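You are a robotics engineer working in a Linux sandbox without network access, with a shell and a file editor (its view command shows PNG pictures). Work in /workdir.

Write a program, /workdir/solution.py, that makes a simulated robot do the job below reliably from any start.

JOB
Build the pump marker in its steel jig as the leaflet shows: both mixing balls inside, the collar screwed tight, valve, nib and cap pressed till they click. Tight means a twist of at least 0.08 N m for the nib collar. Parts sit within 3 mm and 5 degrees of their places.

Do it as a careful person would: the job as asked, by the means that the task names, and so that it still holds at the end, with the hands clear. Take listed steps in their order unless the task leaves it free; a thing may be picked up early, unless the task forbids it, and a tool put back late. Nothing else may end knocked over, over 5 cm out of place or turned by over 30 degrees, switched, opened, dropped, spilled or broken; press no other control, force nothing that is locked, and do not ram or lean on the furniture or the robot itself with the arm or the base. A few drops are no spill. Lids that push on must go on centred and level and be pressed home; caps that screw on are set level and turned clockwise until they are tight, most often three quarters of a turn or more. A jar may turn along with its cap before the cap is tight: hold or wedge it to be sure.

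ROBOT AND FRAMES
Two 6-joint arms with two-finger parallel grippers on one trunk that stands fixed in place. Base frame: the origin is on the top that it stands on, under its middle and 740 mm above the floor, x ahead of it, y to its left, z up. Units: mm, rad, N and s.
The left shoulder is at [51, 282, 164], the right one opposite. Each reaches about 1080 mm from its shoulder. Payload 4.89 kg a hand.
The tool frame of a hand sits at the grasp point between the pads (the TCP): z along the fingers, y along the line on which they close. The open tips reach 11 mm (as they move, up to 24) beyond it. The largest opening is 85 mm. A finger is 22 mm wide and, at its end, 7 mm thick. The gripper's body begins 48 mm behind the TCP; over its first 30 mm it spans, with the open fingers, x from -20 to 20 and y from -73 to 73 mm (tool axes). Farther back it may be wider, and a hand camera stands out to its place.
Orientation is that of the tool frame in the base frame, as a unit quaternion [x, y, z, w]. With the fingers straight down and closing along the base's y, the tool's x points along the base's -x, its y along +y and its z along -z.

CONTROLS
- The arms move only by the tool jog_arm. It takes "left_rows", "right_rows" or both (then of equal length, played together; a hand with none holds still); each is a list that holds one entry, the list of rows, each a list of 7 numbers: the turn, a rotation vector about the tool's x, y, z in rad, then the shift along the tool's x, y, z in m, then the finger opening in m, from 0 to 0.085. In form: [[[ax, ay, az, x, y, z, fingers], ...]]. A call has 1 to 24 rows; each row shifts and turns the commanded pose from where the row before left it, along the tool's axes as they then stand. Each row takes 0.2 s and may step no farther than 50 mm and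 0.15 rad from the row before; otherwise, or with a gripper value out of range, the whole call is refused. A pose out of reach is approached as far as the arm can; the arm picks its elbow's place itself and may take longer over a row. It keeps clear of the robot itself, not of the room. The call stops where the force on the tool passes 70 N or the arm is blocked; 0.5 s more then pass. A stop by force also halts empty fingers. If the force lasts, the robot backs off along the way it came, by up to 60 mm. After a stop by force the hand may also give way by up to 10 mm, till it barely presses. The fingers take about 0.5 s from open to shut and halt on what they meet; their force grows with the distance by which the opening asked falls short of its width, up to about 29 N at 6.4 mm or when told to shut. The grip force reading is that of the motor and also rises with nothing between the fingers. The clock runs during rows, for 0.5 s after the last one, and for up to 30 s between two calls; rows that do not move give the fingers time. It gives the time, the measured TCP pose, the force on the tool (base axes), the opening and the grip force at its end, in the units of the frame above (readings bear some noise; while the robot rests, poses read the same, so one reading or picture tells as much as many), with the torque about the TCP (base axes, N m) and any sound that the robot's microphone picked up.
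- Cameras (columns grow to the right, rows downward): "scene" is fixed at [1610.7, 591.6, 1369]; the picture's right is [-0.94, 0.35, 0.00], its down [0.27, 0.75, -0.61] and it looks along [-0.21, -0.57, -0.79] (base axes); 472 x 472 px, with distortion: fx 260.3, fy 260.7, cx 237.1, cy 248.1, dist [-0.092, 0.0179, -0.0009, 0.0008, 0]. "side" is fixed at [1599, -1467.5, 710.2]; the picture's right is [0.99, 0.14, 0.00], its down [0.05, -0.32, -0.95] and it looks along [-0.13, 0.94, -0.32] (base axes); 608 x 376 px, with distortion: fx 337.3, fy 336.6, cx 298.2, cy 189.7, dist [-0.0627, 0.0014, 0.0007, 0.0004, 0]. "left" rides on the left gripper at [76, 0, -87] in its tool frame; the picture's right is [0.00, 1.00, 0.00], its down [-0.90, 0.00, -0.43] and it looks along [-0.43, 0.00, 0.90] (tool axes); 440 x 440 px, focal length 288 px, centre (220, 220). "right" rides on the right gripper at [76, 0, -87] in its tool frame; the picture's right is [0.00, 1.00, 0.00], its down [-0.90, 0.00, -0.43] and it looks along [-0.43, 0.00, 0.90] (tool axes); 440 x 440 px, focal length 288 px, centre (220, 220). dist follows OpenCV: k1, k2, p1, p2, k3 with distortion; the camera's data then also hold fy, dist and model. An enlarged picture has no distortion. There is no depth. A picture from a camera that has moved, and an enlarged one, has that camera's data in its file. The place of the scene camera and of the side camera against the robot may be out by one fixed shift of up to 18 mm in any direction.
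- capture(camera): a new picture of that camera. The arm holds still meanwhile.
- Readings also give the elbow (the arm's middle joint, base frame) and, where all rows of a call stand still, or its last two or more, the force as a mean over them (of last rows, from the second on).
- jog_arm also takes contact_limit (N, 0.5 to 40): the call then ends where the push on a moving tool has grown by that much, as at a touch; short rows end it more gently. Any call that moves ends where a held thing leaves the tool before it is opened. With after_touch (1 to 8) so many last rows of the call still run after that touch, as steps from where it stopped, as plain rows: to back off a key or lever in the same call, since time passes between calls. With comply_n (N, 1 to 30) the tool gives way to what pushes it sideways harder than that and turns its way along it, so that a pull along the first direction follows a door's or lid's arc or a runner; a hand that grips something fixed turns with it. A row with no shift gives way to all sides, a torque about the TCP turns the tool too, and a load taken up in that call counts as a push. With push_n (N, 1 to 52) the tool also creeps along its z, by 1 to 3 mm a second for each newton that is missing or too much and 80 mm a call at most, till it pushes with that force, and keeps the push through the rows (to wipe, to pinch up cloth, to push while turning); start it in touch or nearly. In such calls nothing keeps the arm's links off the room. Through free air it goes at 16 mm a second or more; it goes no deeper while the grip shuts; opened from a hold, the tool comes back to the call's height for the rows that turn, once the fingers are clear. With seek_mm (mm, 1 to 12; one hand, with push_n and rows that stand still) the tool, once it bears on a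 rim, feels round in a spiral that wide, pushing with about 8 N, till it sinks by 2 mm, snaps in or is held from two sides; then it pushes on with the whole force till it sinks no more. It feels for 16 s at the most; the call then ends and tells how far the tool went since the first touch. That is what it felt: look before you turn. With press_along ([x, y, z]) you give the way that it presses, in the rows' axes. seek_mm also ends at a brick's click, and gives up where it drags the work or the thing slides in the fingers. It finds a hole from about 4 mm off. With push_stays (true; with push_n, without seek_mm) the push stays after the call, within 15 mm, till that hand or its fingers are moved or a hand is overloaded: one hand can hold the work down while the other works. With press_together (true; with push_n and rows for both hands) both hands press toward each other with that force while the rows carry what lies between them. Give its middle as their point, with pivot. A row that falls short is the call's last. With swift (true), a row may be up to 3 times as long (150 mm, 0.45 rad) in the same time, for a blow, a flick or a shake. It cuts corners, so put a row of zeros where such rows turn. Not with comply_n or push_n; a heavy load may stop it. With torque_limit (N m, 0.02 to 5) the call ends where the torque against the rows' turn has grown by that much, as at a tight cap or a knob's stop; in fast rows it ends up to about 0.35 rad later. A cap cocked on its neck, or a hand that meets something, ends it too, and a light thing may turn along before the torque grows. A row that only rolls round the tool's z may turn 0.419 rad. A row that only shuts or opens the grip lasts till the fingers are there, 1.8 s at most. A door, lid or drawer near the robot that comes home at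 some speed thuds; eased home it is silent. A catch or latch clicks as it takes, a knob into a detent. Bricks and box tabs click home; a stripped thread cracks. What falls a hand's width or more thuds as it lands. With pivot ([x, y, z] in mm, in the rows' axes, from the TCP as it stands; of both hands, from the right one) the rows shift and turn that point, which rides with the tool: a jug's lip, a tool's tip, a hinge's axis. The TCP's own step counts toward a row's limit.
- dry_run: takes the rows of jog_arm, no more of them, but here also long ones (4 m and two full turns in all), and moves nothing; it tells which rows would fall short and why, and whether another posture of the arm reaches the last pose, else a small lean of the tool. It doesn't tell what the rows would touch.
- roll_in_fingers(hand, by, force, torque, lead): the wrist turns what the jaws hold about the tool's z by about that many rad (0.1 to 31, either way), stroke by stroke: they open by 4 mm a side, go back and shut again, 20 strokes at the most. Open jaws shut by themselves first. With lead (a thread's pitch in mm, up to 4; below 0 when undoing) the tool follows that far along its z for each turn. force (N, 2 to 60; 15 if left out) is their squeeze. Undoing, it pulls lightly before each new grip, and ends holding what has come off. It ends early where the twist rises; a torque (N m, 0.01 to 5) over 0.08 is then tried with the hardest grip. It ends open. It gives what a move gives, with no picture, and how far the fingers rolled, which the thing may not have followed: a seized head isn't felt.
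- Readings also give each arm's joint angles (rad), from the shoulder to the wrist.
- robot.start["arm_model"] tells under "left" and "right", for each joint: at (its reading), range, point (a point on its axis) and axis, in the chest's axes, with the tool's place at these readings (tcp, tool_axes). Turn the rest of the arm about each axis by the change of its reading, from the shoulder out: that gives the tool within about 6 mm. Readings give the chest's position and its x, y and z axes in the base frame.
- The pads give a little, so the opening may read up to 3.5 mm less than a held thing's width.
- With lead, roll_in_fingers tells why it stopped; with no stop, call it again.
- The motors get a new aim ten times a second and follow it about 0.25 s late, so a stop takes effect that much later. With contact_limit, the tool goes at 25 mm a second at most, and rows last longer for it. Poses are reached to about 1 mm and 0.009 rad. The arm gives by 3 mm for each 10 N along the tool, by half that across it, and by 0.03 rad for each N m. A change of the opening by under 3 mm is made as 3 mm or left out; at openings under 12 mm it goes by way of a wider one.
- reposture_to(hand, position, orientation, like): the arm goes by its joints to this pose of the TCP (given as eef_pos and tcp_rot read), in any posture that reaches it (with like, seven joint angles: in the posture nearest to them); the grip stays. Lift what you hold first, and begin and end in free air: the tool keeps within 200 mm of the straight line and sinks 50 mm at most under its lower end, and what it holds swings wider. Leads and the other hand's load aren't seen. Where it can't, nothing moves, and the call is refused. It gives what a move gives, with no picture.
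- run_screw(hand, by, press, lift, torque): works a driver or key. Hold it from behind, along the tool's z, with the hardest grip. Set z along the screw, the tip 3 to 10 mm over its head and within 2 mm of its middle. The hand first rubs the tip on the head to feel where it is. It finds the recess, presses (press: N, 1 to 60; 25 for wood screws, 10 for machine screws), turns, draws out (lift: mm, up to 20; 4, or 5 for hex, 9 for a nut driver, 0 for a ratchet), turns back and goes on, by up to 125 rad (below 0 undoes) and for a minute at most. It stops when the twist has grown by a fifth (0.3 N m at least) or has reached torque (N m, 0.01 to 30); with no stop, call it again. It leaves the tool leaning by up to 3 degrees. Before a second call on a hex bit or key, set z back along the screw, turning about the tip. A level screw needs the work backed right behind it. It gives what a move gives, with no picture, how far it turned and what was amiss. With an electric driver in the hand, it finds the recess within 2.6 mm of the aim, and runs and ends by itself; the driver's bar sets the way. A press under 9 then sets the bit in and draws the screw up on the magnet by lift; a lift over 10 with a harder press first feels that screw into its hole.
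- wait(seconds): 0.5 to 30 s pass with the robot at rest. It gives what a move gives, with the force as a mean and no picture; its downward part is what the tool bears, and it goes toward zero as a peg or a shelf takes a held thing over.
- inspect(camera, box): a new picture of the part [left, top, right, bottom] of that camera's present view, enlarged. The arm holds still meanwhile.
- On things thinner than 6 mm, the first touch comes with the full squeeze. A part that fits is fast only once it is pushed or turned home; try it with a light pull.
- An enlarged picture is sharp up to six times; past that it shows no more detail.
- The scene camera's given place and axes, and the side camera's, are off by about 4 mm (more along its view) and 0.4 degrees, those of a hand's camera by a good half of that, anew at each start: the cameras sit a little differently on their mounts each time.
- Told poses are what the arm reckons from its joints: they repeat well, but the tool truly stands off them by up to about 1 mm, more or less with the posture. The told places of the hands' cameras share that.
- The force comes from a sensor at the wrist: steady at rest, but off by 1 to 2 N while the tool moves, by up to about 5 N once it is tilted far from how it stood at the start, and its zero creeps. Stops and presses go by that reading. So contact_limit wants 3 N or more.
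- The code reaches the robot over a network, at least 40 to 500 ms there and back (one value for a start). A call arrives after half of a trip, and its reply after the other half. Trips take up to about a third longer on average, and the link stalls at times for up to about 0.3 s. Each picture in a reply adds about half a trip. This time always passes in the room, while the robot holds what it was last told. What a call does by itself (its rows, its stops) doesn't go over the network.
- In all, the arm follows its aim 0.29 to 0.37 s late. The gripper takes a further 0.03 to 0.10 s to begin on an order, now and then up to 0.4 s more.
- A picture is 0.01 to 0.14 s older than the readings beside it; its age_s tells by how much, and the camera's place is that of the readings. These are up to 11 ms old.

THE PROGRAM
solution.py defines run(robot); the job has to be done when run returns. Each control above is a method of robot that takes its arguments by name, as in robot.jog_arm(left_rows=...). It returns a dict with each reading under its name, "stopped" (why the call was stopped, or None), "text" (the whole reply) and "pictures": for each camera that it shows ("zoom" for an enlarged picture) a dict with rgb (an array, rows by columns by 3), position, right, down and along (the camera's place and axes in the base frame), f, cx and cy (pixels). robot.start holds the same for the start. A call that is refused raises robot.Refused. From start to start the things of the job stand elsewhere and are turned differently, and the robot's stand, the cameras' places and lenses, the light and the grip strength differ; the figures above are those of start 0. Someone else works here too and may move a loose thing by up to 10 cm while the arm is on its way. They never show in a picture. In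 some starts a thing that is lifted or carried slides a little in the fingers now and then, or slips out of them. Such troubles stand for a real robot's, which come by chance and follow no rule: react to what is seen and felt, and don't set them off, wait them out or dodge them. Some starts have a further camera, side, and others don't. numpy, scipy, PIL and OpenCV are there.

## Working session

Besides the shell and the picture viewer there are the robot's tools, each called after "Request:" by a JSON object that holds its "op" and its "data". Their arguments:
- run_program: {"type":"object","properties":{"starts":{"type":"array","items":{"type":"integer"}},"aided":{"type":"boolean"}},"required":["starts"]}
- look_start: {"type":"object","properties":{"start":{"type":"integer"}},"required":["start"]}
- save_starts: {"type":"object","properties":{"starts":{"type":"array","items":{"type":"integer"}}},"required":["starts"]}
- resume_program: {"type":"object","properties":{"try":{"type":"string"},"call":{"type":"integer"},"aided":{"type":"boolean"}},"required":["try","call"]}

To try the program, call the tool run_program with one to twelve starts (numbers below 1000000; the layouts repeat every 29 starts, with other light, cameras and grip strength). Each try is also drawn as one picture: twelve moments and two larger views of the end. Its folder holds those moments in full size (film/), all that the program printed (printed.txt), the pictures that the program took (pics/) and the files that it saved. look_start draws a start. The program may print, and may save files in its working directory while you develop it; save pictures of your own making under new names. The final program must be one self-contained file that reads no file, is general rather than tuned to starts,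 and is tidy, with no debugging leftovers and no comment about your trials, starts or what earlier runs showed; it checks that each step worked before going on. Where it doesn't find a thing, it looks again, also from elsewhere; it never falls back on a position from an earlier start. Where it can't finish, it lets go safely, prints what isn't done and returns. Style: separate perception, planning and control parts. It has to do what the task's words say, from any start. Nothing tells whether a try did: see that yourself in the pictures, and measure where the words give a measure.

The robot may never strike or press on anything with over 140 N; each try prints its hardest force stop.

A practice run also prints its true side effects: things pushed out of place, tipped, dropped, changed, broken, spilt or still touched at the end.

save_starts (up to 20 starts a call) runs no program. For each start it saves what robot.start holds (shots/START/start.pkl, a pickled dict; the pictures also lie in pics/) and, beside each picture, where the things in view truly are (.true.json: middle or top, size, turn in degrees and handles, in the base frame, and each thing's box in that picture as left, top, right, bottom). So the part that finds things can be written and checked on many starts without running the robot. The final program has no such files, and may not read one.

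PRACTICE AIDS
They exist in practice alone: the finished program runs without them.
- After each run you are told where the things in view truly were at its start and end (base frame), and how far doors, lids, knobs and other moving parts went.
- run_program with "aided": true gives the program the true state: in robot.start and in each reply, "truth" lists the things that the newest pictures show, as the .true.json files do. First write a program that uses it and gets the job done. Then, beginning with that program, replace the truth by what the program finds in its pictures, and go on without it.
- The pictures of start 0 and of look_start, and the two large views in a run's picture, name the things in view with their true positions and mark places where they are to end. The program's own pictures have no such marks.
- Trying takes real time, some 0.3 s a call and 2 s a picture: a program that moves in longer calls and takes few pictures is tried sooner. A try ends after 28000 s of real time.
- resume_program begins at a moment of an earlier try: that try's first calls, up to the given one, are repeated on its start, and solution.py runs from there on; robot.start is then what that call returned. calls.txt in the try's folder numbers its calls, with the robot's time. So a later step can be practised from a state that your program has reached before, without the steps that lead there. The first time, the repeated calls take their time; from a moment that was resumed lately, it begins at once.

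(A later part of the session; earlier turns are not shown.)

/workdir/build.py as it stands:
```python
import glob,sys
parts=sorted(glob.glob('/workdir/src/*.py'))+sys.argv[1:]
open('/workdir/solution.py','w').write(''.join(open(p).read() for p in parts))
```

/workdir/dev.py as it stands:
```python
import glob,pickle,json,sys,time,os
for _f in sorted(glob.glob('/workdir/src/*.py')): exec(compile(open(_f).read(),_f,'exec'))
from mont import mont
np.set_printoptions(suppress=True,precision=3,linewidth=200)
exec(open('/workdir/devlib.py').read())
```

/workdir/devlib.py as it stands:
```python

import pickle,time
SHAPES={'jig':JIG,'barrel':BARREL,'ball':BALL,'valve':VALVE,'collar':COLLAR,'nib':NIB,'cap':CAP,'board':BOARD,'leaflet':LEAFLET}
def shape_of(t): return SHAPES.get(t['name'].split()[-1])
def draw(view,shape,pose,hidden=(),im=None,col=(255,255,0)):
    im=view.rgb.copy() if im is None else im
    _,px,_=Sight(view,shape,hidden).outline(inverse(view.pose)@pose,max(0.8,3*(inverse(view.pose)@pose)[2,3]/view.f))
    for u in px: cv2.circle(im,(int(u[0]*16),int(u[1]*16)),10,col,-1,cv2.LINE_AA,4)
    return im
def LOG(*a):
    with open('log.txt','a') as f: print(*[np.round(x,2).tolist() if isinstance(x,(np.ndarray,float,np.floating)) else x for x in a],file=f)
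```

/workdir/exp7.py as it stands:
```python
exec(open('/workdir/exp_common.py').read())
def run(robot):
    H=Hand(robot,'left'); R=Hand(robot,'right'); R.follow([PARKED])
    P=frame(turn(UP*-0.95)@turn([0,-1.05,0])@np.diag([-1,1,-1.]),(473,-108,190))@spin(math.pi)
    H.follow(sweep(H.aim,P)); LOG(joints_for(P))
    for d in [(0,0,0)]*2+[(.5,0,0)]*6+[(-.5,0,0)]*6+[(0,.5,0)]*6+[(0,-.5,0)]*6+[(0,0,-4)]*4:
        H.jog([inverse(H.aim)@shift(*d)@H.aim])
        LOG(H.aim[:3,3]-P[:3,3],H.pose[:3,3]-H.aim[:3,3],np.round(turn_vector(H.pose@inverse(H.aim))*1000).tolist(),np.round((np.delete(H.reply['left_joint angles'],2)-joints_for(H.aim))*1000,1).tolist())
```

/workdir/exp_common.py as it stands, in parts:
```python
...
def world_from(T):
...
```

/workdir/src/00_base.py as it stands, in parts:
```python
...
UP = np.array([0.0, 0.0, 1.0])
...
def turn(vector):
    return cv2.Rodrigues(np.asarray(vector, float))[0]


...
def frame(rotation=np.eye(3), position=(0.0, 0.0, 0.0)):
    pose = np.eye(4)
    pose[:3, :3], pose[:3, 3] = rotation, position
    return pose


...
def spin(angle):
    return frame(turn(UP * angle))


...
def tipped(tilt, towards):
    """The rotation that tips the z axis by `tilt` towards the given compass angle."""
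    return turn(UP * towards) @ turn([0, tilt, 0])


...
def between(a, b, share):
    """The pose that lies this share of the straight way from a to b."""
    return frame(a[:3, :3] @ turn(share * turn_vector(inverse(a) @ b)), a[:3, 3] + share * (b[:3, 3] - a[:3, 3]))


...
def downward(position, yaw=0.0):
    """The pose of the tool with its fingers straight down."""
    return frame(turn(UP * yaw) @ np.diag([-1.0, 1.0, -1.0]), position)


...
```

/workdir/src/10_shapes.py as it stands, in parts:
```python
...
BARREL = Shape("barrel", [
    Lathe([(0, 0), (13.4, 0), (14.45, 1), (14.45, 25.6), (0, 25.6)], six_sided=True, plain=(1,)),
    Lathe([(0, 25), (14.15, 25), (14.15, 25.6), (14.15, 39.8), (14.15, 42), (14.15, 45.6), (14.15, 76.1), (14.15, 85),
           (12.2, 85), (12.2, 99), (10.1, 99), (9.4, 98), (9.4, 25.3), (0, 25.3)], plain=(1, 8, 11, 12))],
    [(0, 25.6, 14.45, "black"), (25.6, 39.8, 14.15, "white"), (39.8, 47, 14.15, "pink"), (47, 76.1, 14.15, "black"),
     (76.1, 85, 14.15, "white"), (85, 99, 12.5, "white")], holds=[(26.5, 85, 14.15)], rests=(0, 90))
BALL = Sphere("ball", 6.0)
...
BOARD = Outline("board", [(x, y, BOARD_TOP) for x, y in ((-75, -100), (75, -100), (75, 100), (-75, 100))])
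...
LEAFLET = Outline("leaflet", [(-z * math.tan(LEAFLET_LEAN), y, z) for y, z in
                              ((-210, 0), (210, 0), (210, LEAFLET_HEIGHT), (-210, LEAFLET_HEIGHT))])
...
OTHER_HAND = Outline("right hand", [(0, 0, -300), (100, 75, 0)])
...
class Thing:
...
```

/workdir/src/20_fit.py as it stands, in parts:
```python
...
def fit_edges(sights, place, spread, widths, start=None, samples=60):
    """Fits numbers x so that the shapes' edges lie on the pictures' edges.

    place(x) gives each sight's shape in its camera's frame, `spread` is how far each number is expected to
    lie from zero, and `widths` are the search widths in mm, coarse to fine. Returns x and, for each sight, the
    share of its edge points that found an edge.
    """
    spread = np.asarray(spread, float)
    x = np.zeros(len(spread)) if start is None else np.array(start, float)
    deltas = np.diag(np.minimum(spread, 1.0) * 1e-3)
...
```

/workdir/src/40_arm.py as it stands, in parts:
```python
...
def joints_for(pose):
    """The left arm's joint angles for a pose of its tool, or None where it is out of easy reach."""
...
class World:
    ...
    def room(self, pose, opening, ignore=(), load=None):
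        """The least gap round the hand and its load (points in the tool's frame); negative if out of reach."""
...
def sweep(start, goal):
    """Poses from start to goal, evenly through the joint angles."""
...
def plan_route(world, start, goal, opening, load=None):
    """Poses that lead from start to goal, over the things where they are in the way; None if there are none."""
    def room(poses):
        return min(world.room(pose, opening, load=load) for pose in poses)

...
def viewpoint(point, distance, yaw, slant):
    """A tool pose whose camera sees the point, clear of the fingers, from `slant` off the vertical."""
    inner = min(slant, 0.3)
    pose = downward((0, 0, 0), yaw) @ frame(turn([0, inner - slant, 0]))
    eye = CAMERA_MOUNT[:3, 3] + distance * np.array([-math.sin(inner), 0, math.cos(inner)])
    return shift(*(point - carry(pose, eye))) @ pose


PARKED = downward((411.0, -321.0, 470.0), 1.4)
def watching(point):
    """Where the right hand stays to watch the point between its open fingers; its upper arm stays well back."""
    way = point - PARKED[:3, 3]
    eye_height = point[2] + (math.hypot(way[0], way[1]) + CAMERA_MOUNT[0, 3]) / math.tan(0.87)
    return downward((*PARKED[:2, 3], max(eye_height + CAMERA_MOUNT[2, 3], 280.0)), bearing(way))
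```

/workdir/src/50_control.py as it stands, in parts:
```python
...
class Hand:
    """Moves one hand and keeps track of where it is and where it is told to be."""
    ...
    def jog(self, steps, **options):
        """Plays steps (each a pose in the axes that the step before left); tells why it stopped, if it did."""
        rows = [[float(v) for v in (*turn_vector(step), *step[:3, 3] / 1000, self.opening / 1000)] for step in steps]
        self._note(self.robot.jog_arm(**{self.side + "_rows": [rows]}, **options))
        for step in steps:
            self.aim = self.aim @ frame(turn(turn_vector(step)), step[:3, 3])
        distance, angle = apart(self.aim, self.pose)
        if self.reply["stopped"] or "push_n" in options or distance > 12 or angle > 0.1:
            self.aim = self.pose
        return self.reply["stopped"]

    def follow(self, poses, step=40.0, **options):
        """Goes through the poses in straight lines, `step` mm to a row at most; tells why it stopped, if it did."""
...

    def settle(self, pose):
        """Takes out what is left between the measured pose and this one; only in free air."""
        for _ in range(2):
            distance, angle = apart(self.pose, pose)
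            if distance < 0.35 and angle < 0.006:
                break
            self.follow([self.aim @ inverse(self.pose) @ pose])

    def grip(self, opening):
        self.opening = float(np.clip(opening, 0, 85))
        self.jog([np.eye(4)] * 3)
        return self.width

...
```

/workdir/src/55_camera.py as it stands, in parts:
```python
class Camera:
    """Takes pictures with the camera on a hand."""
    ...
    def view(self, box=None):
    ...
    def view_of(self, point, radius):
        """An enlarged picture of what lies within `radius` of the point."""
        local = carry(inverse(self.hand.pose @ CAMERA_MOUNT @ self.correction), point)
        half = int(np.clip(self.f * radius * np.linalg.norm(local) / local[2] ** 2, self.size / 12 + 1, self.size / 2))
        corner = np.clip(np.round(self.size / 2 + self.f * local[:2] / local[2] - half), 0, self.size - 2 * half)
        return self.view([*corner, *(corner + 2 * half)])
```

Request:
{"op": "run_program", "data": {"starts": [0], "aided": true}}

```text
start 0: the program crashed; ended at 3 s after 1 calls; force stops 0; side effects: none; picture: runs/025_start0/film.png
truly, at the start (base frame, mm): steel marker jig middle [483.0, -121.0, 15.0], turned -45.0 degrees; marker barrel middle [493.0, 222.0, 58.0], turned 8.0 degrees; mixing ball middle [407.0, 201.0, 14.0], turned -125.0 degrees; mixing ball middle [487.0, 60.0, 14.0], turned -26.0 degrees; pump valve middle [465.0, 108.0, 19.0], turned 4.0 degrees; nib collar middle [388.0, 111.0, 23.0], turned -36.0 degrees; felt nib middle [513.0, 145.0, 16.0], turned 20.0 degrees; pump marker cap middle [400.0, 14.0, 16.0], turned -35.0 degrees; marker parts board middle [456.0, 140.0, 8.0], turned 89.0 degrees
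truly, at the end (base frame, mm): steel marker jig middle [483.0, -121.0, 15.0], turned -45.0 degrees; marker barrel middle [493.0, 222.0, 58.0], turned 8.0 degrees; mixing ball middle [407.0, 201.0, 14.0], turned -125.0 degrees; mixing ball middle [487.0, 60.0, 14.0], turned -26.0 degrees; pump valve middle [465.0, 108.0, 19.0], turned 4.0 degrees; nib collar middle [388.0, 111.0, 23.0], turned -36.0 degrees; felt nib middle [513.0, 145.0, 16.0], turned 20.0 degrees; pump marker cap middle [400.0, 14.0, 16.0], turned -35.0 degrees; marker parts board middle [456.0, 140.0, 8.0], turned 89.0 degrees
Traceback (most recent call last):
  File "solution.py", line 977, in run
    H.follow(sweep(H.aim,P)); LOG(joints_for(P))
    ~~~~~~~~^^^^^^^^^^^^^^^^
  File "solution.py", line 920, in follow
    for pose in poses:
                ^^^^^
TypeError: 'NoneType' object is not iterable
```

```bash
cd /workdir && D=$(ls -d runs/*|tail -1); echo $D; cat $D/log.txt | tr -d ' '
```

```text
runs/025_start0cat: runs/025_start0/log.txt: No such file or directory
```

```bash
cd /workdir && sed -i 's/turn(UP\*-0.95)@turn/turn(UP*-1.3)@turn/; s/H.follow(sweep(H.aim,P))/H.follow(sweep(H.aim,raised(P,60))+[P])/' exp7.py && python3 - <<'E'
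exec(open('/workdir/dev.py').read())
print(joints_for(frame(turn(UP*-1.3)@turn([0,-1.05,0])@np.diag([-1,1,-1.]),(473,-108,190))@spin(math.pi)))
E
python3 build.py exp7.py
```

```text
[0.459 0.412 2.107 3.379 0.867 2.634]
```

Request:
{"op": "run_program", "data": {"starts": [0], "aided": true}}

```text
start 0: the program ran to its end; ended at 38 s after 33 calls; force stops 0; side effects: none; picture: runs/026_start0/film.png
truly, at the start (base frame, mm): steel marker jig middle [483.0, -121.0, 15.0], turned -45.0 degrees; marker barrel middle [493.0, 222.0, 58.0], turned 8.0 degrees; mixing ball middle [407.0, 201.0, 14.0], turned -125.0 degrees; mixing ball middle [487.0, 60.0, 14.0], turned -26.0 degrees; pump valve middle [465.0, 108.0, 19.0], turned 4.0 degrees; nib collar middle [388.0, 111.0, 23.0], turned -36.0 degrees; felt nib middle [513.0, 145.0, 16.0], turned 20.0 degrees; pump marker cap middle [400.0, 14.0, 16.0], turned -35.0 degrees; marker parts board middle [456.0, 140.0, 8.0], turned 89.0 degrees
truly, at the end (base frame, mm): steel marker jig middle [483.0, -121.0, 15.0], turned -45.0 degrees; marker barrel middle [493.0, 222.0, 58.0], turned 8.0 degrees; mixing ball middle [407.0, 201.0, 14.0], turned -125.0 degrees; mixing ball middle [487.0, 60.0, 14.0], turned -26.0 degrees; pump valve middle [465.0, 108.0, 19.0], turned 4.0 degrees; nib collar middle [388.0, 111.0, 23.0], turned -36.0 degrees; felt nib middle [513.0, 145.0, 16.0], turned 20.0 degrees; pump marker cap middle [400.0, 14.0, 16.0], turned -35.0 degrees; pump marker leaflet middle [200.0, -62.0, 133.0], turned 97.0 degrees; marker parts board middle [456.0, 140.0, 8.0], turned 89.0 degrees
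```

```bash
cd /workdir && D=$(ls -d runs/*|tail -1); echo $D; cat $D/log.txt | tr -d ' '
```

```text
runs/026_start0
[0.46,0.41,2.11,3.38,0.87,2.63]
[0.0,0.0,-0.0][0.2,0.2,0.4][1.0,1.0,2.0][0.5,-0.2,0.1,-0.2,1.5,1.4]
[0.0,0.0,-0.0][0.2,0.2,0.5][1.0,1.0,2.0][0.5,-0.2,0.1,-0.2,1.5,1.4]
[0.5,0.0,-0.0][-0.3,0.2,0.4][1.0,1.0,2.0][0.9,-0.7,1.1,0.5,1.9,1.8]
[1.0,0.0,-0.0][0.1,-0.0,0.4][1.0,1.0,2.0][1.4,0.7,-1.9,-0.7,2.3,2.2]
[1.5,0.0,-0.0][-0.4,-0.0,0.4][1.0,1.0,2.0][1.9,0.2,1.1,0.0,2.6,2.6]
[2.0,0.0,-0.0][0.1,-0.4,0.3][1.0,1.0,2.0][0.4,0.6,-1.8,-1.2,3.0,3.0]
[2.5,0.0,-0.0][-0.4,-0.4,0.3][1.0,1.0,2.0][0.8,0.1,-0.8,-0.5,3.3,3.4]
[3.0,0.0,-0.0][0.5,0.2,0.3][1.0,1.0,2.0][0.3,-0.5,-0.8,-0.7,1.7,0.8]
[2.5,0.0,-0.0][1.0,0.2,0.3][1.0,1.0,2.0][-0.2,0.1,-1.8,-1.5,1.3,0.4]
[2.0,0.0,-0.0][0.3,-0.4,0.3][1.0,1.0,2.0][0.4,0.6,-1.8,0.8,3.0,3.0]
[1.5,0.0,-0.0][0.8,-0.4,0.3][1.0,1.0,2.0][-0.1,1.2,-2.9,0.0,2.6,2.6]
[1.0,0.0,-0.0][0.3,-0.0,0.1][1.0,1.0,2.0][1.4,0.7,0.1,-0.7,2.3,2.2]
[0.5,0.0,-0.0][0.8,-0.0,0.1][1.0,1.0,2.0][0.9,1.3,-0.9,-1.5,1.9,1.8]
[0.0,0.0,-0.0][0.4,0.5,0.3][1.0,1.0,2.0][0.5,-0.2,0.1,-0.2,1.5,1.4]
[0.0,0.5,-0.0][0.4,-0.0,0.3][1.0,1.0,2.0][1.4,0.5,-1.0,-0.0,2.3,2.2]
[0.0,1.0,-0.0][0.4,-0.5,0.3][1.0,1.0,2.0][2.4,1.2,-2.1,0.1,3.0,3.1]
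[0.0,1.5,-0.0][-0.6,-0.0,0.3][1.0,1.0,2.0][1.4,-0.1,-0.2,2.3,1.7,2.9]
[0.0,2.0,-0.0][-0.6,-0.5,0.2][1.0,1.0,2.0][2.3,0.6,-1.2,0.5,2.5,3.7]
[0.0,2.5,-0.0][-0.2,0.1,1.0][1.0,1.0,2.0][0.3,-1.7,-0.3,-3.3,2.2,2.6]
[0.0,3.0,-0.0][-0.1,-0.5,0.9][1.0,1.0,2.0][1.3,-1.0,-1.4,-3.2,2.9,3.4]
[0.0,2.5,-0.0][-0.1,0.1,0.9][1.0,1.0,2.0][0.3,-1.7,-0.3,-3.3,2.2,2.6]
[0.0,2.0,-0.0][-0.3,-0.4,1.0][1.0,1.0,2.0][2.3,-1.4,-1.2,-1.5,2.5,3.7]
[0.0,1.5,-0.0][-0.3,0.1,1.0][1.0,1.0,2.0][1.4,-2.1,-0.2,-1.7,1.7,2.9]
[0.0,1.0,-0.0][0.3,-0.5,0.9][1.0,1.0,2.0][2.4,-0.8,-2.1,-1.9,3.0,3.1]
[0.0,0.5,-0.0][0.3,-0.1,1.1][1.0,1.0,2.0][1.4,-1.5,-1.0,-2.0,2.3,2.2]
[0.0,0.0,-0.0][0.3,0.4,1.0][1.0,1.0,2.0][0.5,-2.2,0.1,-2.2,1.5,1.4]
[0.0,0.0,-4.0][0.2,0.2,0.9][1.0,1.0,2.0][0.5,-2.1,-0.9,-2.1,1.5,1.4]
[0.0,0.0,-8.0][0.5,0.3,0.8][1.0,1.0,2.0][0.5,-1.1,-0.7,-0.9,1.5,1.4]
[0.0,0.0,-12.0][0.4,0.3,0.7][1.0,1.0,2.0][0.5,-1.2,-0.4,-1.7,1.5,1.4]
[0.0,0.0,-16.0][0.4,0.5,0.3][1.0,1.0,2.0][0.5,0.6,0.0,-1.4,1.5,1.4]
```

```bash
cd /workdir && df -h /workdir | tail -1
python3 - <<'E'
p='/workdir/src/50_control.py'
s=open(p).read()
a=s.index("    def settle("); b=s.index("    def grip(")
s=s[:a]+s[b:]
s=s.replace('''            self.aim = self.pose
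        return self.reply["stopped"]''','''            self.aim = self.pose
        elif distance < 2 and np.linalg.norm(self.force) < 4:
            self.aim = between(self.aim, self.pose, 0.25)
        return self.reply["stopped"]''')
open(p,'w').write(s)
p='/workdir/src/40_arm.py'
s=open(p).read()
s=s.replace("math.tan(0.87)","math.tan(0.82)")
open(p,'w').write(s)
E
cat > exp8.py <<'E'
exec(open('/workdir/exp_common.py').read())
def run(robot):
    H=Hand(robot,'left'); R=Hand(robot,'right'); C=Camera(H,[H,R],robot.start['pictures']['left'])
    R.follow([PARKED]); data=[]; T={}
    def keep(tag,v):
        data.append((tag,cv2.imencode('.png',v.rgb)[1],v.told,v.f,v.centre,v.hands))
    orig=robot.inspect
    def note(r):
        for t in r['truth']:
            if shape_of(t) is not None: T[(t['name'],tuple(np.round(np.array(t['centre'])/1)))]=t
    def inspect(**k):
        r=orig(**k); note(r); return r
    robot.inspect=inspect
    for x,y in ((430,230),(600,230),(600,-20),(430,-20)):
        H.follow(sweep(H.aim,downward((x,y,350))))
        for box in ((0,10,230,240),(210,10,440,240)): keep('survey',C.view(box))
    H.follow(sweep(H.aim,downward((480,-30,380),-math.pi+0.05) if joints_for(downward((480,-30,380),-math.pi+0.05)) is not None else downward((480,-30,380),math.pi)))
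    keep('leaflet',C.view()); note(robot.capture(camera='scene'))
    L=[]
    for t in list(T.values())[::-1]:
        if not any(u['name']==t['name'] and ('ball' not in t['name'] or np.linalg.norm(np.subtract(u['centre'],t['centre']))<8) for u in L): L.append(t)
    W=world_from(L); W.things.append(Thing(OTHER_HAND,R.pose))
    for th in W.things:
        if getattr(th,'tilt',None) and th.shape is BARREL: th.pose=frame(tipped(1.5,math.pi),th.position)
    for yaw,slant in ((-2.4,.6),(-0.8,.6),(0,0),(0.8,.6),(2.4,.6)):
        for i,th in enumerate(W.things):
            if th.shape in (BOARD,LEAFLET,OTHER_HAND) or (th.shape is BALL and abs(yaw)>2): continue
            P=viewpoint(th.position,280 if th.shape is BARREL else 250,yaw,slant)
            if W.room(P,85)<15: continue
            route=plan_route(W,H.aim,P,85)
            if route is None: continue
            H.follow(route); keep((i,yaw,slant),C.view_of(th.position,th.shape.reach+16))
    pickle.dump((L,data,list(T.values())),open('data.pkl','wb'))
E
python3 build.py exp8.py
```

```text
/dev/vda        252G  2.0G   80G   3% /
```

Request:
{"op": "run_program", "data": {"starts": [118,120], "aided": true}}

```text
start 118: the program ran to its end; ended at 96 s after 83 calls; force stops 0; side effects: none; picture: runs/027_start118/film.png
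truly, at the start (base frame, mm): steel marker jig middle [397.0, -116.0, 15.0], turned -52.0 degrees; marker barrel middle [337.0, 64.0, 31.0], turned 85.0 degrees; mixing ball middle [448.0, 136.0, 14.0], turned -11.0 degrees; mixing ball middle [432.0, 95.0, 14.0], turned 162.0 degrees; pump valve middle [337.0, 215.0, 12.0], turned 116.0 degrees; nib collar middle [490.0, 155.0, 23.0], turned 167.0 degrees; felt nib middle [506.0, 61.0, 16.0], turned 142.0 degrees; pump marker cap middle [439.0, 223.0, 23.0], turned -164.0 degrees; marker parts board middle [448.0, 141.0, 8.0], turned 97.0 degrees; pump marker leaflet middle [203.0, -80.0, 133.0], turned 88.0 degrees
truly, at the end (base frame, mm): steel marker jig middle [397.0, -116.0, 15.0], turned -52.0 degrees; marker barrel middle [337.0, 64.0, 31.0], turned 85.0 degrees; mixing ball middle [448.0, 136.0, 14.0], turned -11.0 degrees; mixing ball middle [432.0, 95.0, 14.0], turned 162.0 degrees; pump valve middle [337.0, 215.0, 12.0], turned 116.0 degrees; nib collar middle [490.0, 155.0, 23.0], turned 167.0 degrees; felt nib middle [506.0, 61.0, 16.0], turned 142.0 degrees; pump marker cap middle [439.0, 223.0, 23.0], turned -164.0 degrees; marker parts board middle [448.0, 141.0, 8.0], turned 97.0 degrees; pump marker leaflet middle [203.0, -80.0, 133.0], turned 88.0 degrees

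start 120: the program ran to its end; ended at 75 s after 73 calls; force stops 0; side effects: none; picture: runs/027_start120/film.png
truly, at the start (base frame, mm): steel marker jig middle [423.0, -56.0, 15.0], turned 91.0 degrees; marker barrel middle [358.0, 10.0, 14.0], turned -103.0 degrees; mixing ball middle [428.0, 180.0, 14.0], turned 12.0 degrees; mixing ball middle [565.0, 86.0, 14.0], turned 130.0 degrees; pump valve middle [598.0, 141.0, 12.0], turned -27.0 degrees; nib collar middle [354.0, 109.0, 15.0], turned -16.0 degrees; felt nib middle [487.0, 102.0, 16.0], turned -71.0 degrees; pump marker cap middle [475.0, 222.0, 23.0], turned -26.0 degrees; marker parts board middle [490.0, 135.0, 8.0], turned 90.0 degrees; pump marker leaflet middle [241.0, -26.0, 133.0], turned 91.0 degrees
truly, at the end (base frame, mm): steel marker jig middle [423.0, -56.0, 15.0], turned 91.0 degrees; marker barrel middle [358.0, 10.0, 14.0], turned -103.0 degrees; mixing ball middle [428.0, 180.0, 14.0], turned 12.0 degrees; mixing ball middle [565.0, 86.0, 14.0], turned 130.0 degrees; pump valve middle [598.0, 141.0, 12.0], turned -27.0 degrees; nib collar middle [354.0, 109.0, 15.0], turned -16.0 degrees; felt nib middle [487.0, 102.0, 16.0], turned -71.0 degrees; pump marker cap middle [475.0, 222.0, 23.0], turned -26.0 degrees; marker parts board middle [490.0, 135.0, 8.0], turned 90.0 degrees; pump marker leaflet middle [241.0, -26.0, 133.0], turned 91.0 degrees
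```

```bash
cd /workdir && ls && wc -l src/*.py && cat src/00_base.py src/10_shapes.py
```

```text
build.py
dev.py
dev_shape.py
dev_shape2.py
dev_shape3.py
devlib.py
exp1.py
exp2.py
exp3.py
exp4.py
exp5.py
exp6.py
exp7.py
exp8.py
exp_common.py
lib0.py
mont.py
pics
runs
shots
show_truth.py
solution.py
src
start0
t.py
t2.py
v
  115 src/00_base.py
  251 src/10_shapes.py
  156 src/20_fit.py
   30 src/28_measure.py
  163 src/40_arm.py
  163 src/45_grasp.py
   63 src/50_control.py
   25 src/55_camera.py
  966 total
"""Builds the pump marker in its steel jig.

The left hand does the work; its camera finds every part by fitting a model of the part's edges to
enlarged pictures. Lengths are in mm, angles in rad; a pose is a 4 x 4 matrix in the base frame.

The file has five parts: geometry, models of the things, perception, planning, control and the job.
"""
import collections
import functools
import math
from dataclasses import dataclass, field

import cv2
import numpy as np
from scipy import ndimage
from scipy.spatial.transform import Rotation


# ======================================================================================================
# Geometry
# ======================================================================================================

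UP = np.array([0.0, 0.0, 1.0])


def unit(v):
    v = np.asarray(v, float)
    return v / np.maximum(np.linalg.norm(v, axis=-1, keepdims=True), 1e-12)


def turn(vector):
    return cv2.Rodrigues(np.asarray(vector, float))[0]


def turn_vector(rotation):
    return Rotation.from_matrix(rotation[:3, :3]).as_rotvec()


def frame(rotation=np.eye(3), position=(0.0, 0.0, 0.0)):
    pose = np.eye(4)
    pose[:3, :3], pose[:3, 3] = rotation, position
    return pose


def shift(x=0.0, y=0.0, z=0.0):
    return frame(position=(x, y, z))


def spin(angle):
    return frame(turn(UP * angle))


def inverse(pose):
    return frame(pose[:3, :3].T, -pose[:3, :3].T @ pose[:3, 3])


def carry(pose, points):
    return np.asarray(points, float) @ pose[:3, :3].T + pose[:3, 3]


def heading(angle):
    return np.array([math.cos(angle), math.sin(angle), 0.0])


def bearing(vector):
    return math.atan2(vector[1], vector[0])


def angle_between(a, b):
    return math.acos(float(np.clip(unit(a) @ unit(b), -1, 1)))


def wrap(angle, period=2 * math.pi):
    return (angle + period / 2) % period - period / 2


def tipped(tilt, towards):
    """The rotation that tips the z axis by `tilt` towards the given compass angle."""
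    return turn(UP * towards) @ turn([0, tilt, 0])


def aligning(a, b):
    """The smallest rotation that takes direction a to direction b."""
    axis = np.cross(a, b)
    return turn(unit(axis) * angle_between(a, b)) if np.linalg.norm(axis) > 1e-9 else np.eye(3)


def nudged(pose, twist):
    """The pose moved in its own axes by twist = (x, y, z, turn about x, y, z)."""
    return pose @ frame(turn(twist[3:6]), twist[:3])


def between(a, b, share):
    """The pose that lies this share of the straight way from a to b."""
    return frame(a[:3, :3] @ turn(share * turn_vector(inverse(a) @ b)), a[:3, 3] + share * (b[:3, 3] - a[:3, 3]))


def apart(a, b):
    """The distance and the angle between two poses."""
    return float(np.linalg.norm(a[:3, 3] - b[:3, 3])), float(np.linalg.norm(turn_vector(inverse(a) @ b)))


def raised(pose, height):
    return shift(z=height) @ pose


def downward(position, yaw=0.0):
    """The pose of the tool with its fingers straight down."""
    return frame(turn(UP * yaw) @ np.diag([-1.0, 1.0, -1.0]), position)


def box_distance(points, low, high):
    """Signed distance of points from a box that is aligned with the axes."""
    beyond = np.maximum(np.asarray(low) - points, points - np.asarray(high))
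    return np.linalg.norm(np.maximum(beyond, 0), axis=-1) + np.minimum(beyond.max(axis=-1), 0)


# ======================================================================================================
# Models of the things
# ======================================================================================================

class Lathe:
    """A round or six-sided solid about z. Its profile (r, z) runs outwards, up, and back inwards."""

    CELL = 0.1
    RIM = 3.0

    def __init__(self, profile, six_sided=False, plain=()):
        self.profile = np.array(profile, float)
        self.six_sided = six_sided
        self.rims = [point for i, point in enumerate(self.profile) if point[0] > 0 and i not in plain]
        self.low = self.profile[:, 1].min() - self.RIM
        size = (self.profile.max(axis=0) + self.RIM - [0, self.low]) / self.CELL
        solid = np.zeros((int(size[1]) + 1, int(size[0]) + 1), np.uint8)
        cv2.fillPoly(solid, [np.round((self.profile - [0, self.low]) / self.CELL).astype(np.int32)], 1)
        self.depth = (ndimage.distance_transform_edt(solid) * self.CELL).astype(np.float32)

    def radius_of(self, points):
        x, y = np.abs(points[..., 0]), np.abs(points[..., 1])
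        return np.maximum(x, 0.5 * x + 0.8660254 * y) if self.six_sided else np.hypot(x, y)

    def contains(self, points):
        rows = np.clip((points[..., 2] - self.low) / self.CELL + 0.5, 0, self.depth.shape[0] - 1).astype(int)
        columns = np.minimum(self.radius_of(points) / self.CELL + 0.5, self.depth.shape[1] - 1).astype(int)
        return self.depth[rows, columns] > 2.5 * self.CELL

    def corners(self, r, z, count=24):
        if self.six_sided:
            count, r = 6, r / 0.8660254
        angles = (np.arange(count) + 0.5) * 2 * math.pi / count
        return np.c_[r * np.cos(angles), r * np.sin(angles), np.full(count, z)]

    def ring(self, r, z, gap):
        """Points and tangents round the solid at one point of its profile."""
        if self.six_sided:
            ends = self.corners(r, z)
            return join(line_samples(a, b, gap) for a, b in zip(ends, np.roll(ends, -1, axis=0)))
        points = self.corners(r, z, max(8, int(2 * math.pi * r / gap)))
        return points, np.c_[-points[:, 1], points[:, 0], np.zeros(len(points))] / r

    def flanks(self, eye, gap):
        """Points and tangents of the lengthwise edges: a hexagon's corners, or where a round wall turns away."""
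        lines = []
        for (r0, z0), (r1, z1) in zip(self.profile[:-1], self.profile[1:]):
            if abs(z1 - z0) < 0.7 * gap or min(r0, r1) <= 0:
                continue
            if self.six_sided:
                lines += [line_samples(a, b, gap) for a, b in zip(self.corners(r0, z0), self.corners(r1, z1))]
            elif z1 > z0:
                cosine = (r0 + (r1 - r0) * (eye[2] - z0) / (z1 - z0)) / max(math.hypot(eye[0], eye[1]), 1e-6)
                for side in (-1, 1) if abs(cosine) < 1 else ():
                    out = heading(bearing(eye) + side * math.acos(cosine))
                    lines.append(line_samples(out * r0 + UP * z0, out * r1 + UP * z1, gap))
        return lines


def line_samples(a, b, gap):
    count = max(1, int(np.linalg.norm(b - a) / gap))
    return a + np.outer((np.arange(count) + 0.5) / count, b - a), np.tile(unit(b - a), (count, 1))


def join(pieces):
    return tuple(np.concatenate(column) for column in zip(*pieces))


class Shape:
    """A thing made of lathes. Its frame is at its middle, with z up as it sits in the finished marker.

    `bands` give its outside coarsely, from the foot upwards, as (from z, to z, radius, paint). `holds` are the
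    walls that the fingers may take, as (from z, to z, radius), and `rests` the tilts at which it can lie or stand.
    """

    def __init__(self, name, lathes, bands, holds=(), rests=(0,)):
        self.name, self.bands, self.holds, self.rests = name, bands, holds, np.radians(rests)
        self.length = max(lathe.profile[:, 1].max() for lathe in lathes)
        self.radius = max(lathe.profile[:, 0].max() / (0.8660254 if lathe.six_sided else 1) for lathe in lathes)
        self.reach = math.hypot(self.length / 2, self.radius)
        self.lathes = lathes
        self.six_sided = any(lathe.six_sided for lathe in lathes)
        self.foot = UP * self.length / 2
        self._rims = {}
        steps = np.cumsum(np.minimum(0.4 * 1.15 ** np.arange(120), 2.0))
        self._steps = steps[steps < 2 * self.reach].astype(np.float32)

    def contains(self, points):
        return np.any([lathe.contains(points + self.foot) for lathe in self.lathes], axis=0)

    def distance(self, points):
        """Signed distance of points from the bands."""
        z = points[..., 2] + self.length / 2
        nearest = np.inf
        for i, (low, high, radius, _) in enumerate(self.bands):
            out = self.lathes[0 if i == 0 else -1].radius_of(points) - radius
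            up = np.maximum(low - z, z - high)
            nearest = np.minimum(nearest, np.hypot(np.maximum(out, 0), np.maximum(up, 0))
                                 + np.minimum(np.maximum(out, up), 0))
        return nearest

    def skin(self, gap=4.0):
        """Points on the outside of the bands, with the index of each point's band."""
        return join((ring, np.full(len(ring), i))
                    for i, (low, high, radius, _) in enumerate(self.bands)
                    for z in np.linspace(low, high, 2 + int((high - low) / gap))
                    for ring in [self.lathes[0 if i == 0 else -1].ring(radius, z, gap)[0] - self.foot])

    def hides(self, points, eye):
        """Which of the points the thing itself hides from the eye (both in the thing's frame)."""
        rays = points[:, None] + unit(eye - points)[:, None] * self._steps[None, :, None]
        return self.contains(rays).any(axis=1)

    def edges(self, eye, gap):
        """Points and tangents of the edges that the eye sees, about `gap` apart."""
        gap = 1.25 ** round(math.log(gap, 1.25))
        if gap not in self._rims:
            self._rims[gap] = join(lathe.ring(r, z, gap) for lathe in self.lathes for r, z in lathe.rims)
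        points, tangents = join([self._rims[gap]] + [line for lathe in self.lathes
                                                     for line in lathe.flanks(eye + self.foot, gap)])
        points = points - self.foot
        seen = ~self.hides(points, eye)
        return points[seen], tangents[seen]


class Sphere(Shape):
    def __init__(self, name, radius):
        angles = np.linspace(0, math.pi, 25)
        super().__init__(name, [Lathe(np.c_[radius * np.sin(angles), radius * (1 - np.cos(angles))])],
                         [(0, 2 * radius, radius, "steel")], holds=[(radius - 0.3, radius + 0.3, radius)])
        self.reach = radius

    def distance(self, points):
        return np.linalg.norm(points, axis=-1) - self.radius

    def skin(self, gap=4.0):
        points, bands = super().skin(gap)
        return unit(points) * self.radius, bands

    def edges(self, eye, gap):
        points, tangents = self.lathes[0].ring(self.radius, 0.0, gap)
        facing = aligning(UP, unit(eye))
        return points @ facing.T, tangents @ facing.T


class Outline:
    """A flat thing that is known by the border of one face."""

    def __init__(self, name, corners):
        self.name = name
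        self.corners = np.array(corners, float)
        self.reach = float(np.linalg.norm(self.corners, axis=1).max())

    def edges(self, eye, gap):
        return join(line_samples(a, b, gap) for a, b in zip(self.corners, np.roll(self.corners, -1, axis=0)))


JIG = Shape("jig", [Lathe([(0, 0), (45, 0), (45, 29), (44, 30), (16.85, 30), (14.85, 28), (14.85, 6), (0, 6)],
                          six_sided=True)], [(0, 30, 45, "steel")])
BARREL = Shape("barrel", [
    Lathe([(0, 0), (13.4, 0), (14.45, 1), (14.45, 25.6), (0, 25.6)], six_sided=True, plain=(1,)),
    Lathe([(0, 25), (14.15, 25), (14.15, 25.6), (14.15, 39.8), (14.15, 42), (14.15, 45.6), (14.15, 76.1), (14.15, 85),
           (12.2, 85), (12.2, 99), (10.1, 99), (9.4, 98), (9.4, 25.3), (0, 25.3)], plain=(1, 8, 11, 12))],
    [(0, 25.6, 14.45, "black"), (25.6, 39.8, 14.15, "white"), (39.8, 47, 14.15, "pink"), (47, 76.1, 14.15, "black"),
     (76.1, 85, 14.15, "white"), (85, 99, 12.5, "white")], holds=[(26.5, 85, 14.15)], rests=(0, 90))
BALL = Sphere("ball", 6.0)
VALVE = Shape("valve", [Lathe([(0, 0), (7.9, 0), (9.05, 1.4), (9.05, 12.2), (12.1, 12.2), (12.1, 14.3), (7.45, 14.3),
                               (7.45, 22.4), (6.1, 22.4), (6.1, 16.5), (2, 16.5), (2, 21), (0, 21)], plain=(2, 9, 10))],
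              [(0, 12.2, 9.05, "blue"), (12.2, 14.3, 12.1, "blue"), (14.3, 22.4, 7.45, "blue")],
              holds=[(1.4, 12.2, 9.05), (12.2, 14.3, 12.1), (14.3, 22.4, 7.45)], rests=(0, 74, 118, 180))
COLLAR = Shape("collar", [Lathe([(13.7, 0), (15.5, 0), (15.85, 0.5), (15.85, 16.7), (15.85, 19.2), (11.35, 19.2),
                                 (11.35, 45), (9.2, 45), (8.3, 44), (8.3, 16.5), (13, 16.5), (13, 1), (13.7, 0)],
                                plain=(2, 8, 9, 10, 11, 12))],
               [(0, 19.2, 15.85, "black"), (19.2, 45, 11.35, "black")],
               holds=[(0.5, 19.2, 15.85), (19.2, 45, 11.35)], rests=(0, 100, 180))
NIB = Shape("nib", [Lathe([(0, 0), (7, 0), (8, 1), (8, 27), (7.2, 30), (5, 31.8), (0, 31.8)], plain=(3,))],
            [(0, 27.5, 8, "white"), (27.5, 31.8, 7.2, "white")], holds=[(1, 27, 8)], rests=(0, 90))
CAP = Shape("cap", [Lathe([(13, 0), (15.4, 0), (15.4, 47.2), (14.6, 48), (0, 48), (0, 46), (11.6, 46), (11.6, 1.4),
                           (13, 0)], plain=(6, 8))], [(0, 48, 15.4, "pink")], holds=[(0, 47, 15.4)], rests=(0, 90, 180))

BOARD_TOP = 8.0
BOARD = Outline("board", [(x, y, BOARD_TOP) for x, y in ((-75, -100), (75, -100), (75, 100), (-75, 100))])
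BOARD_RINGS = np.array([(44.0, -65.0), (44.0, -22.5)])
LEAFLET_LEAN = 0.5
LEAFLET_HEIGHT = 265.0
LEAFLET = Outline("leaflet", [(-z * math.tan(LEAFLET_LEAN), y, z) for y, z in
                              ((-210, 0), (210, 0), (210, LEAFLET_HEIGHT), (-210, LEAFLET_HEIGHT))])


# The hand, in the tool's frame.
CAMERA_MOUNT = frame(turn([0, -0.445, 0]) @ turn(UP * math.pi / 2), (76.0, 0.0, -87.0))
PAD_HALF_WIDTH, PAD_LENGTH = 11.0, 37.5


def tip_depth(opening):
    """How far the fingertips reach beyond the TCP."""
    return 24 - 57.15 + math.sqrt(57.15 ** 2 - (opening / 2 - 6.2) ** 2)


def finger_boxes(opening):
    tip, half = tip_depth(opening), opening / 2
    one = [((-PAD_HALF_WIDTH, half, tip - PAD_LENGTH), (PAD_HALF_WIDTH, half + 7, tip)),
           ((-7.5, half + 7, tip - PAD_LENGTH), (7.5, half + 14, tip - 7)),
           ((-15, half, tip - 50), (15, half + 21, tip - PAD_LENGTH)),
           ((-18, max(half - 8, 0), -48), (18, min(half + 43, 75), tip - 45))]
    return one + [((low[0], -high[1], low[2]), (high[0], -low[1], high[2])) for low, high in one]


BODY_BOXES = [((-20, -73, -103), (20, 73, -48)), ((-38, -38, -160), (38, 38, -100)),
              ((-56, -22, -125), (-30, 22, -84)), ((60, -15, -120), (100, 15, -84)), ((37, -6, -130), (75, 6, -105))]
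WRIST_BOX = ((-55, -55, -300), (55, 55, -150))
OTHER_HAND = Outline("right hand", [(0, 0, -300), (100, 75, 0)])


def box_points(low, high, gap):
    axes = [np.linspace(a, b, 2 + int((b - a) / gap)) for a, b in zip(low, high)]
    grid = np.stack(np.meshgrid(*axes, indexing="ij"), axis=-1)
    shell = np.ones(grid.shape[:3], bool)
    shell[1:-1, 1:-1, 1:-1] = False
    return grid[shell]


@dataclass(eq=False)
class Thing:
    shape: object
    pose: np.ndarray
    score: float = 0.0

    @property
    def position(self):
        return self.pose[:3, 3]

    @property
    def axis(self):
        return self.pose[:3, 2]

    def distance(self, points):
        """Signed distance of points (base frame) from the thing."""
        local = carry(inverse(self.pose), points)
        if self.shape is BOARD:
            slab = box_distance(local, (-75, -100, -20), (75, 100, BOARD_TOP))
            aside = np.min([np.linalg.norm(local[..., :2] - ring, axis=-1) for ring in BOARD_RINGS], axis=0) - 5
            return np.minimum(slab, np.hypot(np.maximum(aside, 0), np.maximum(local[..., 2] - 15, 0)))
        if self.shape is OTHER_HAND:
            return np.min([box_distance(local, *box) for box in finger_boxes(85) + BODY_BOXES + [WRIST_BOX]], axis=0)
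        if self.shape is LEAFLET:
            face = local[..., 0] * math.cos(LEAFLET_LEAN) + local[..., 2] * math.sin(LEAFLET_LEAN)
            return np.maximum(face, box_distance(local, (-200, -210, -20), (0, 210, LEAFLET_HEIGHT)))
        return self.shape.distance(local)
```

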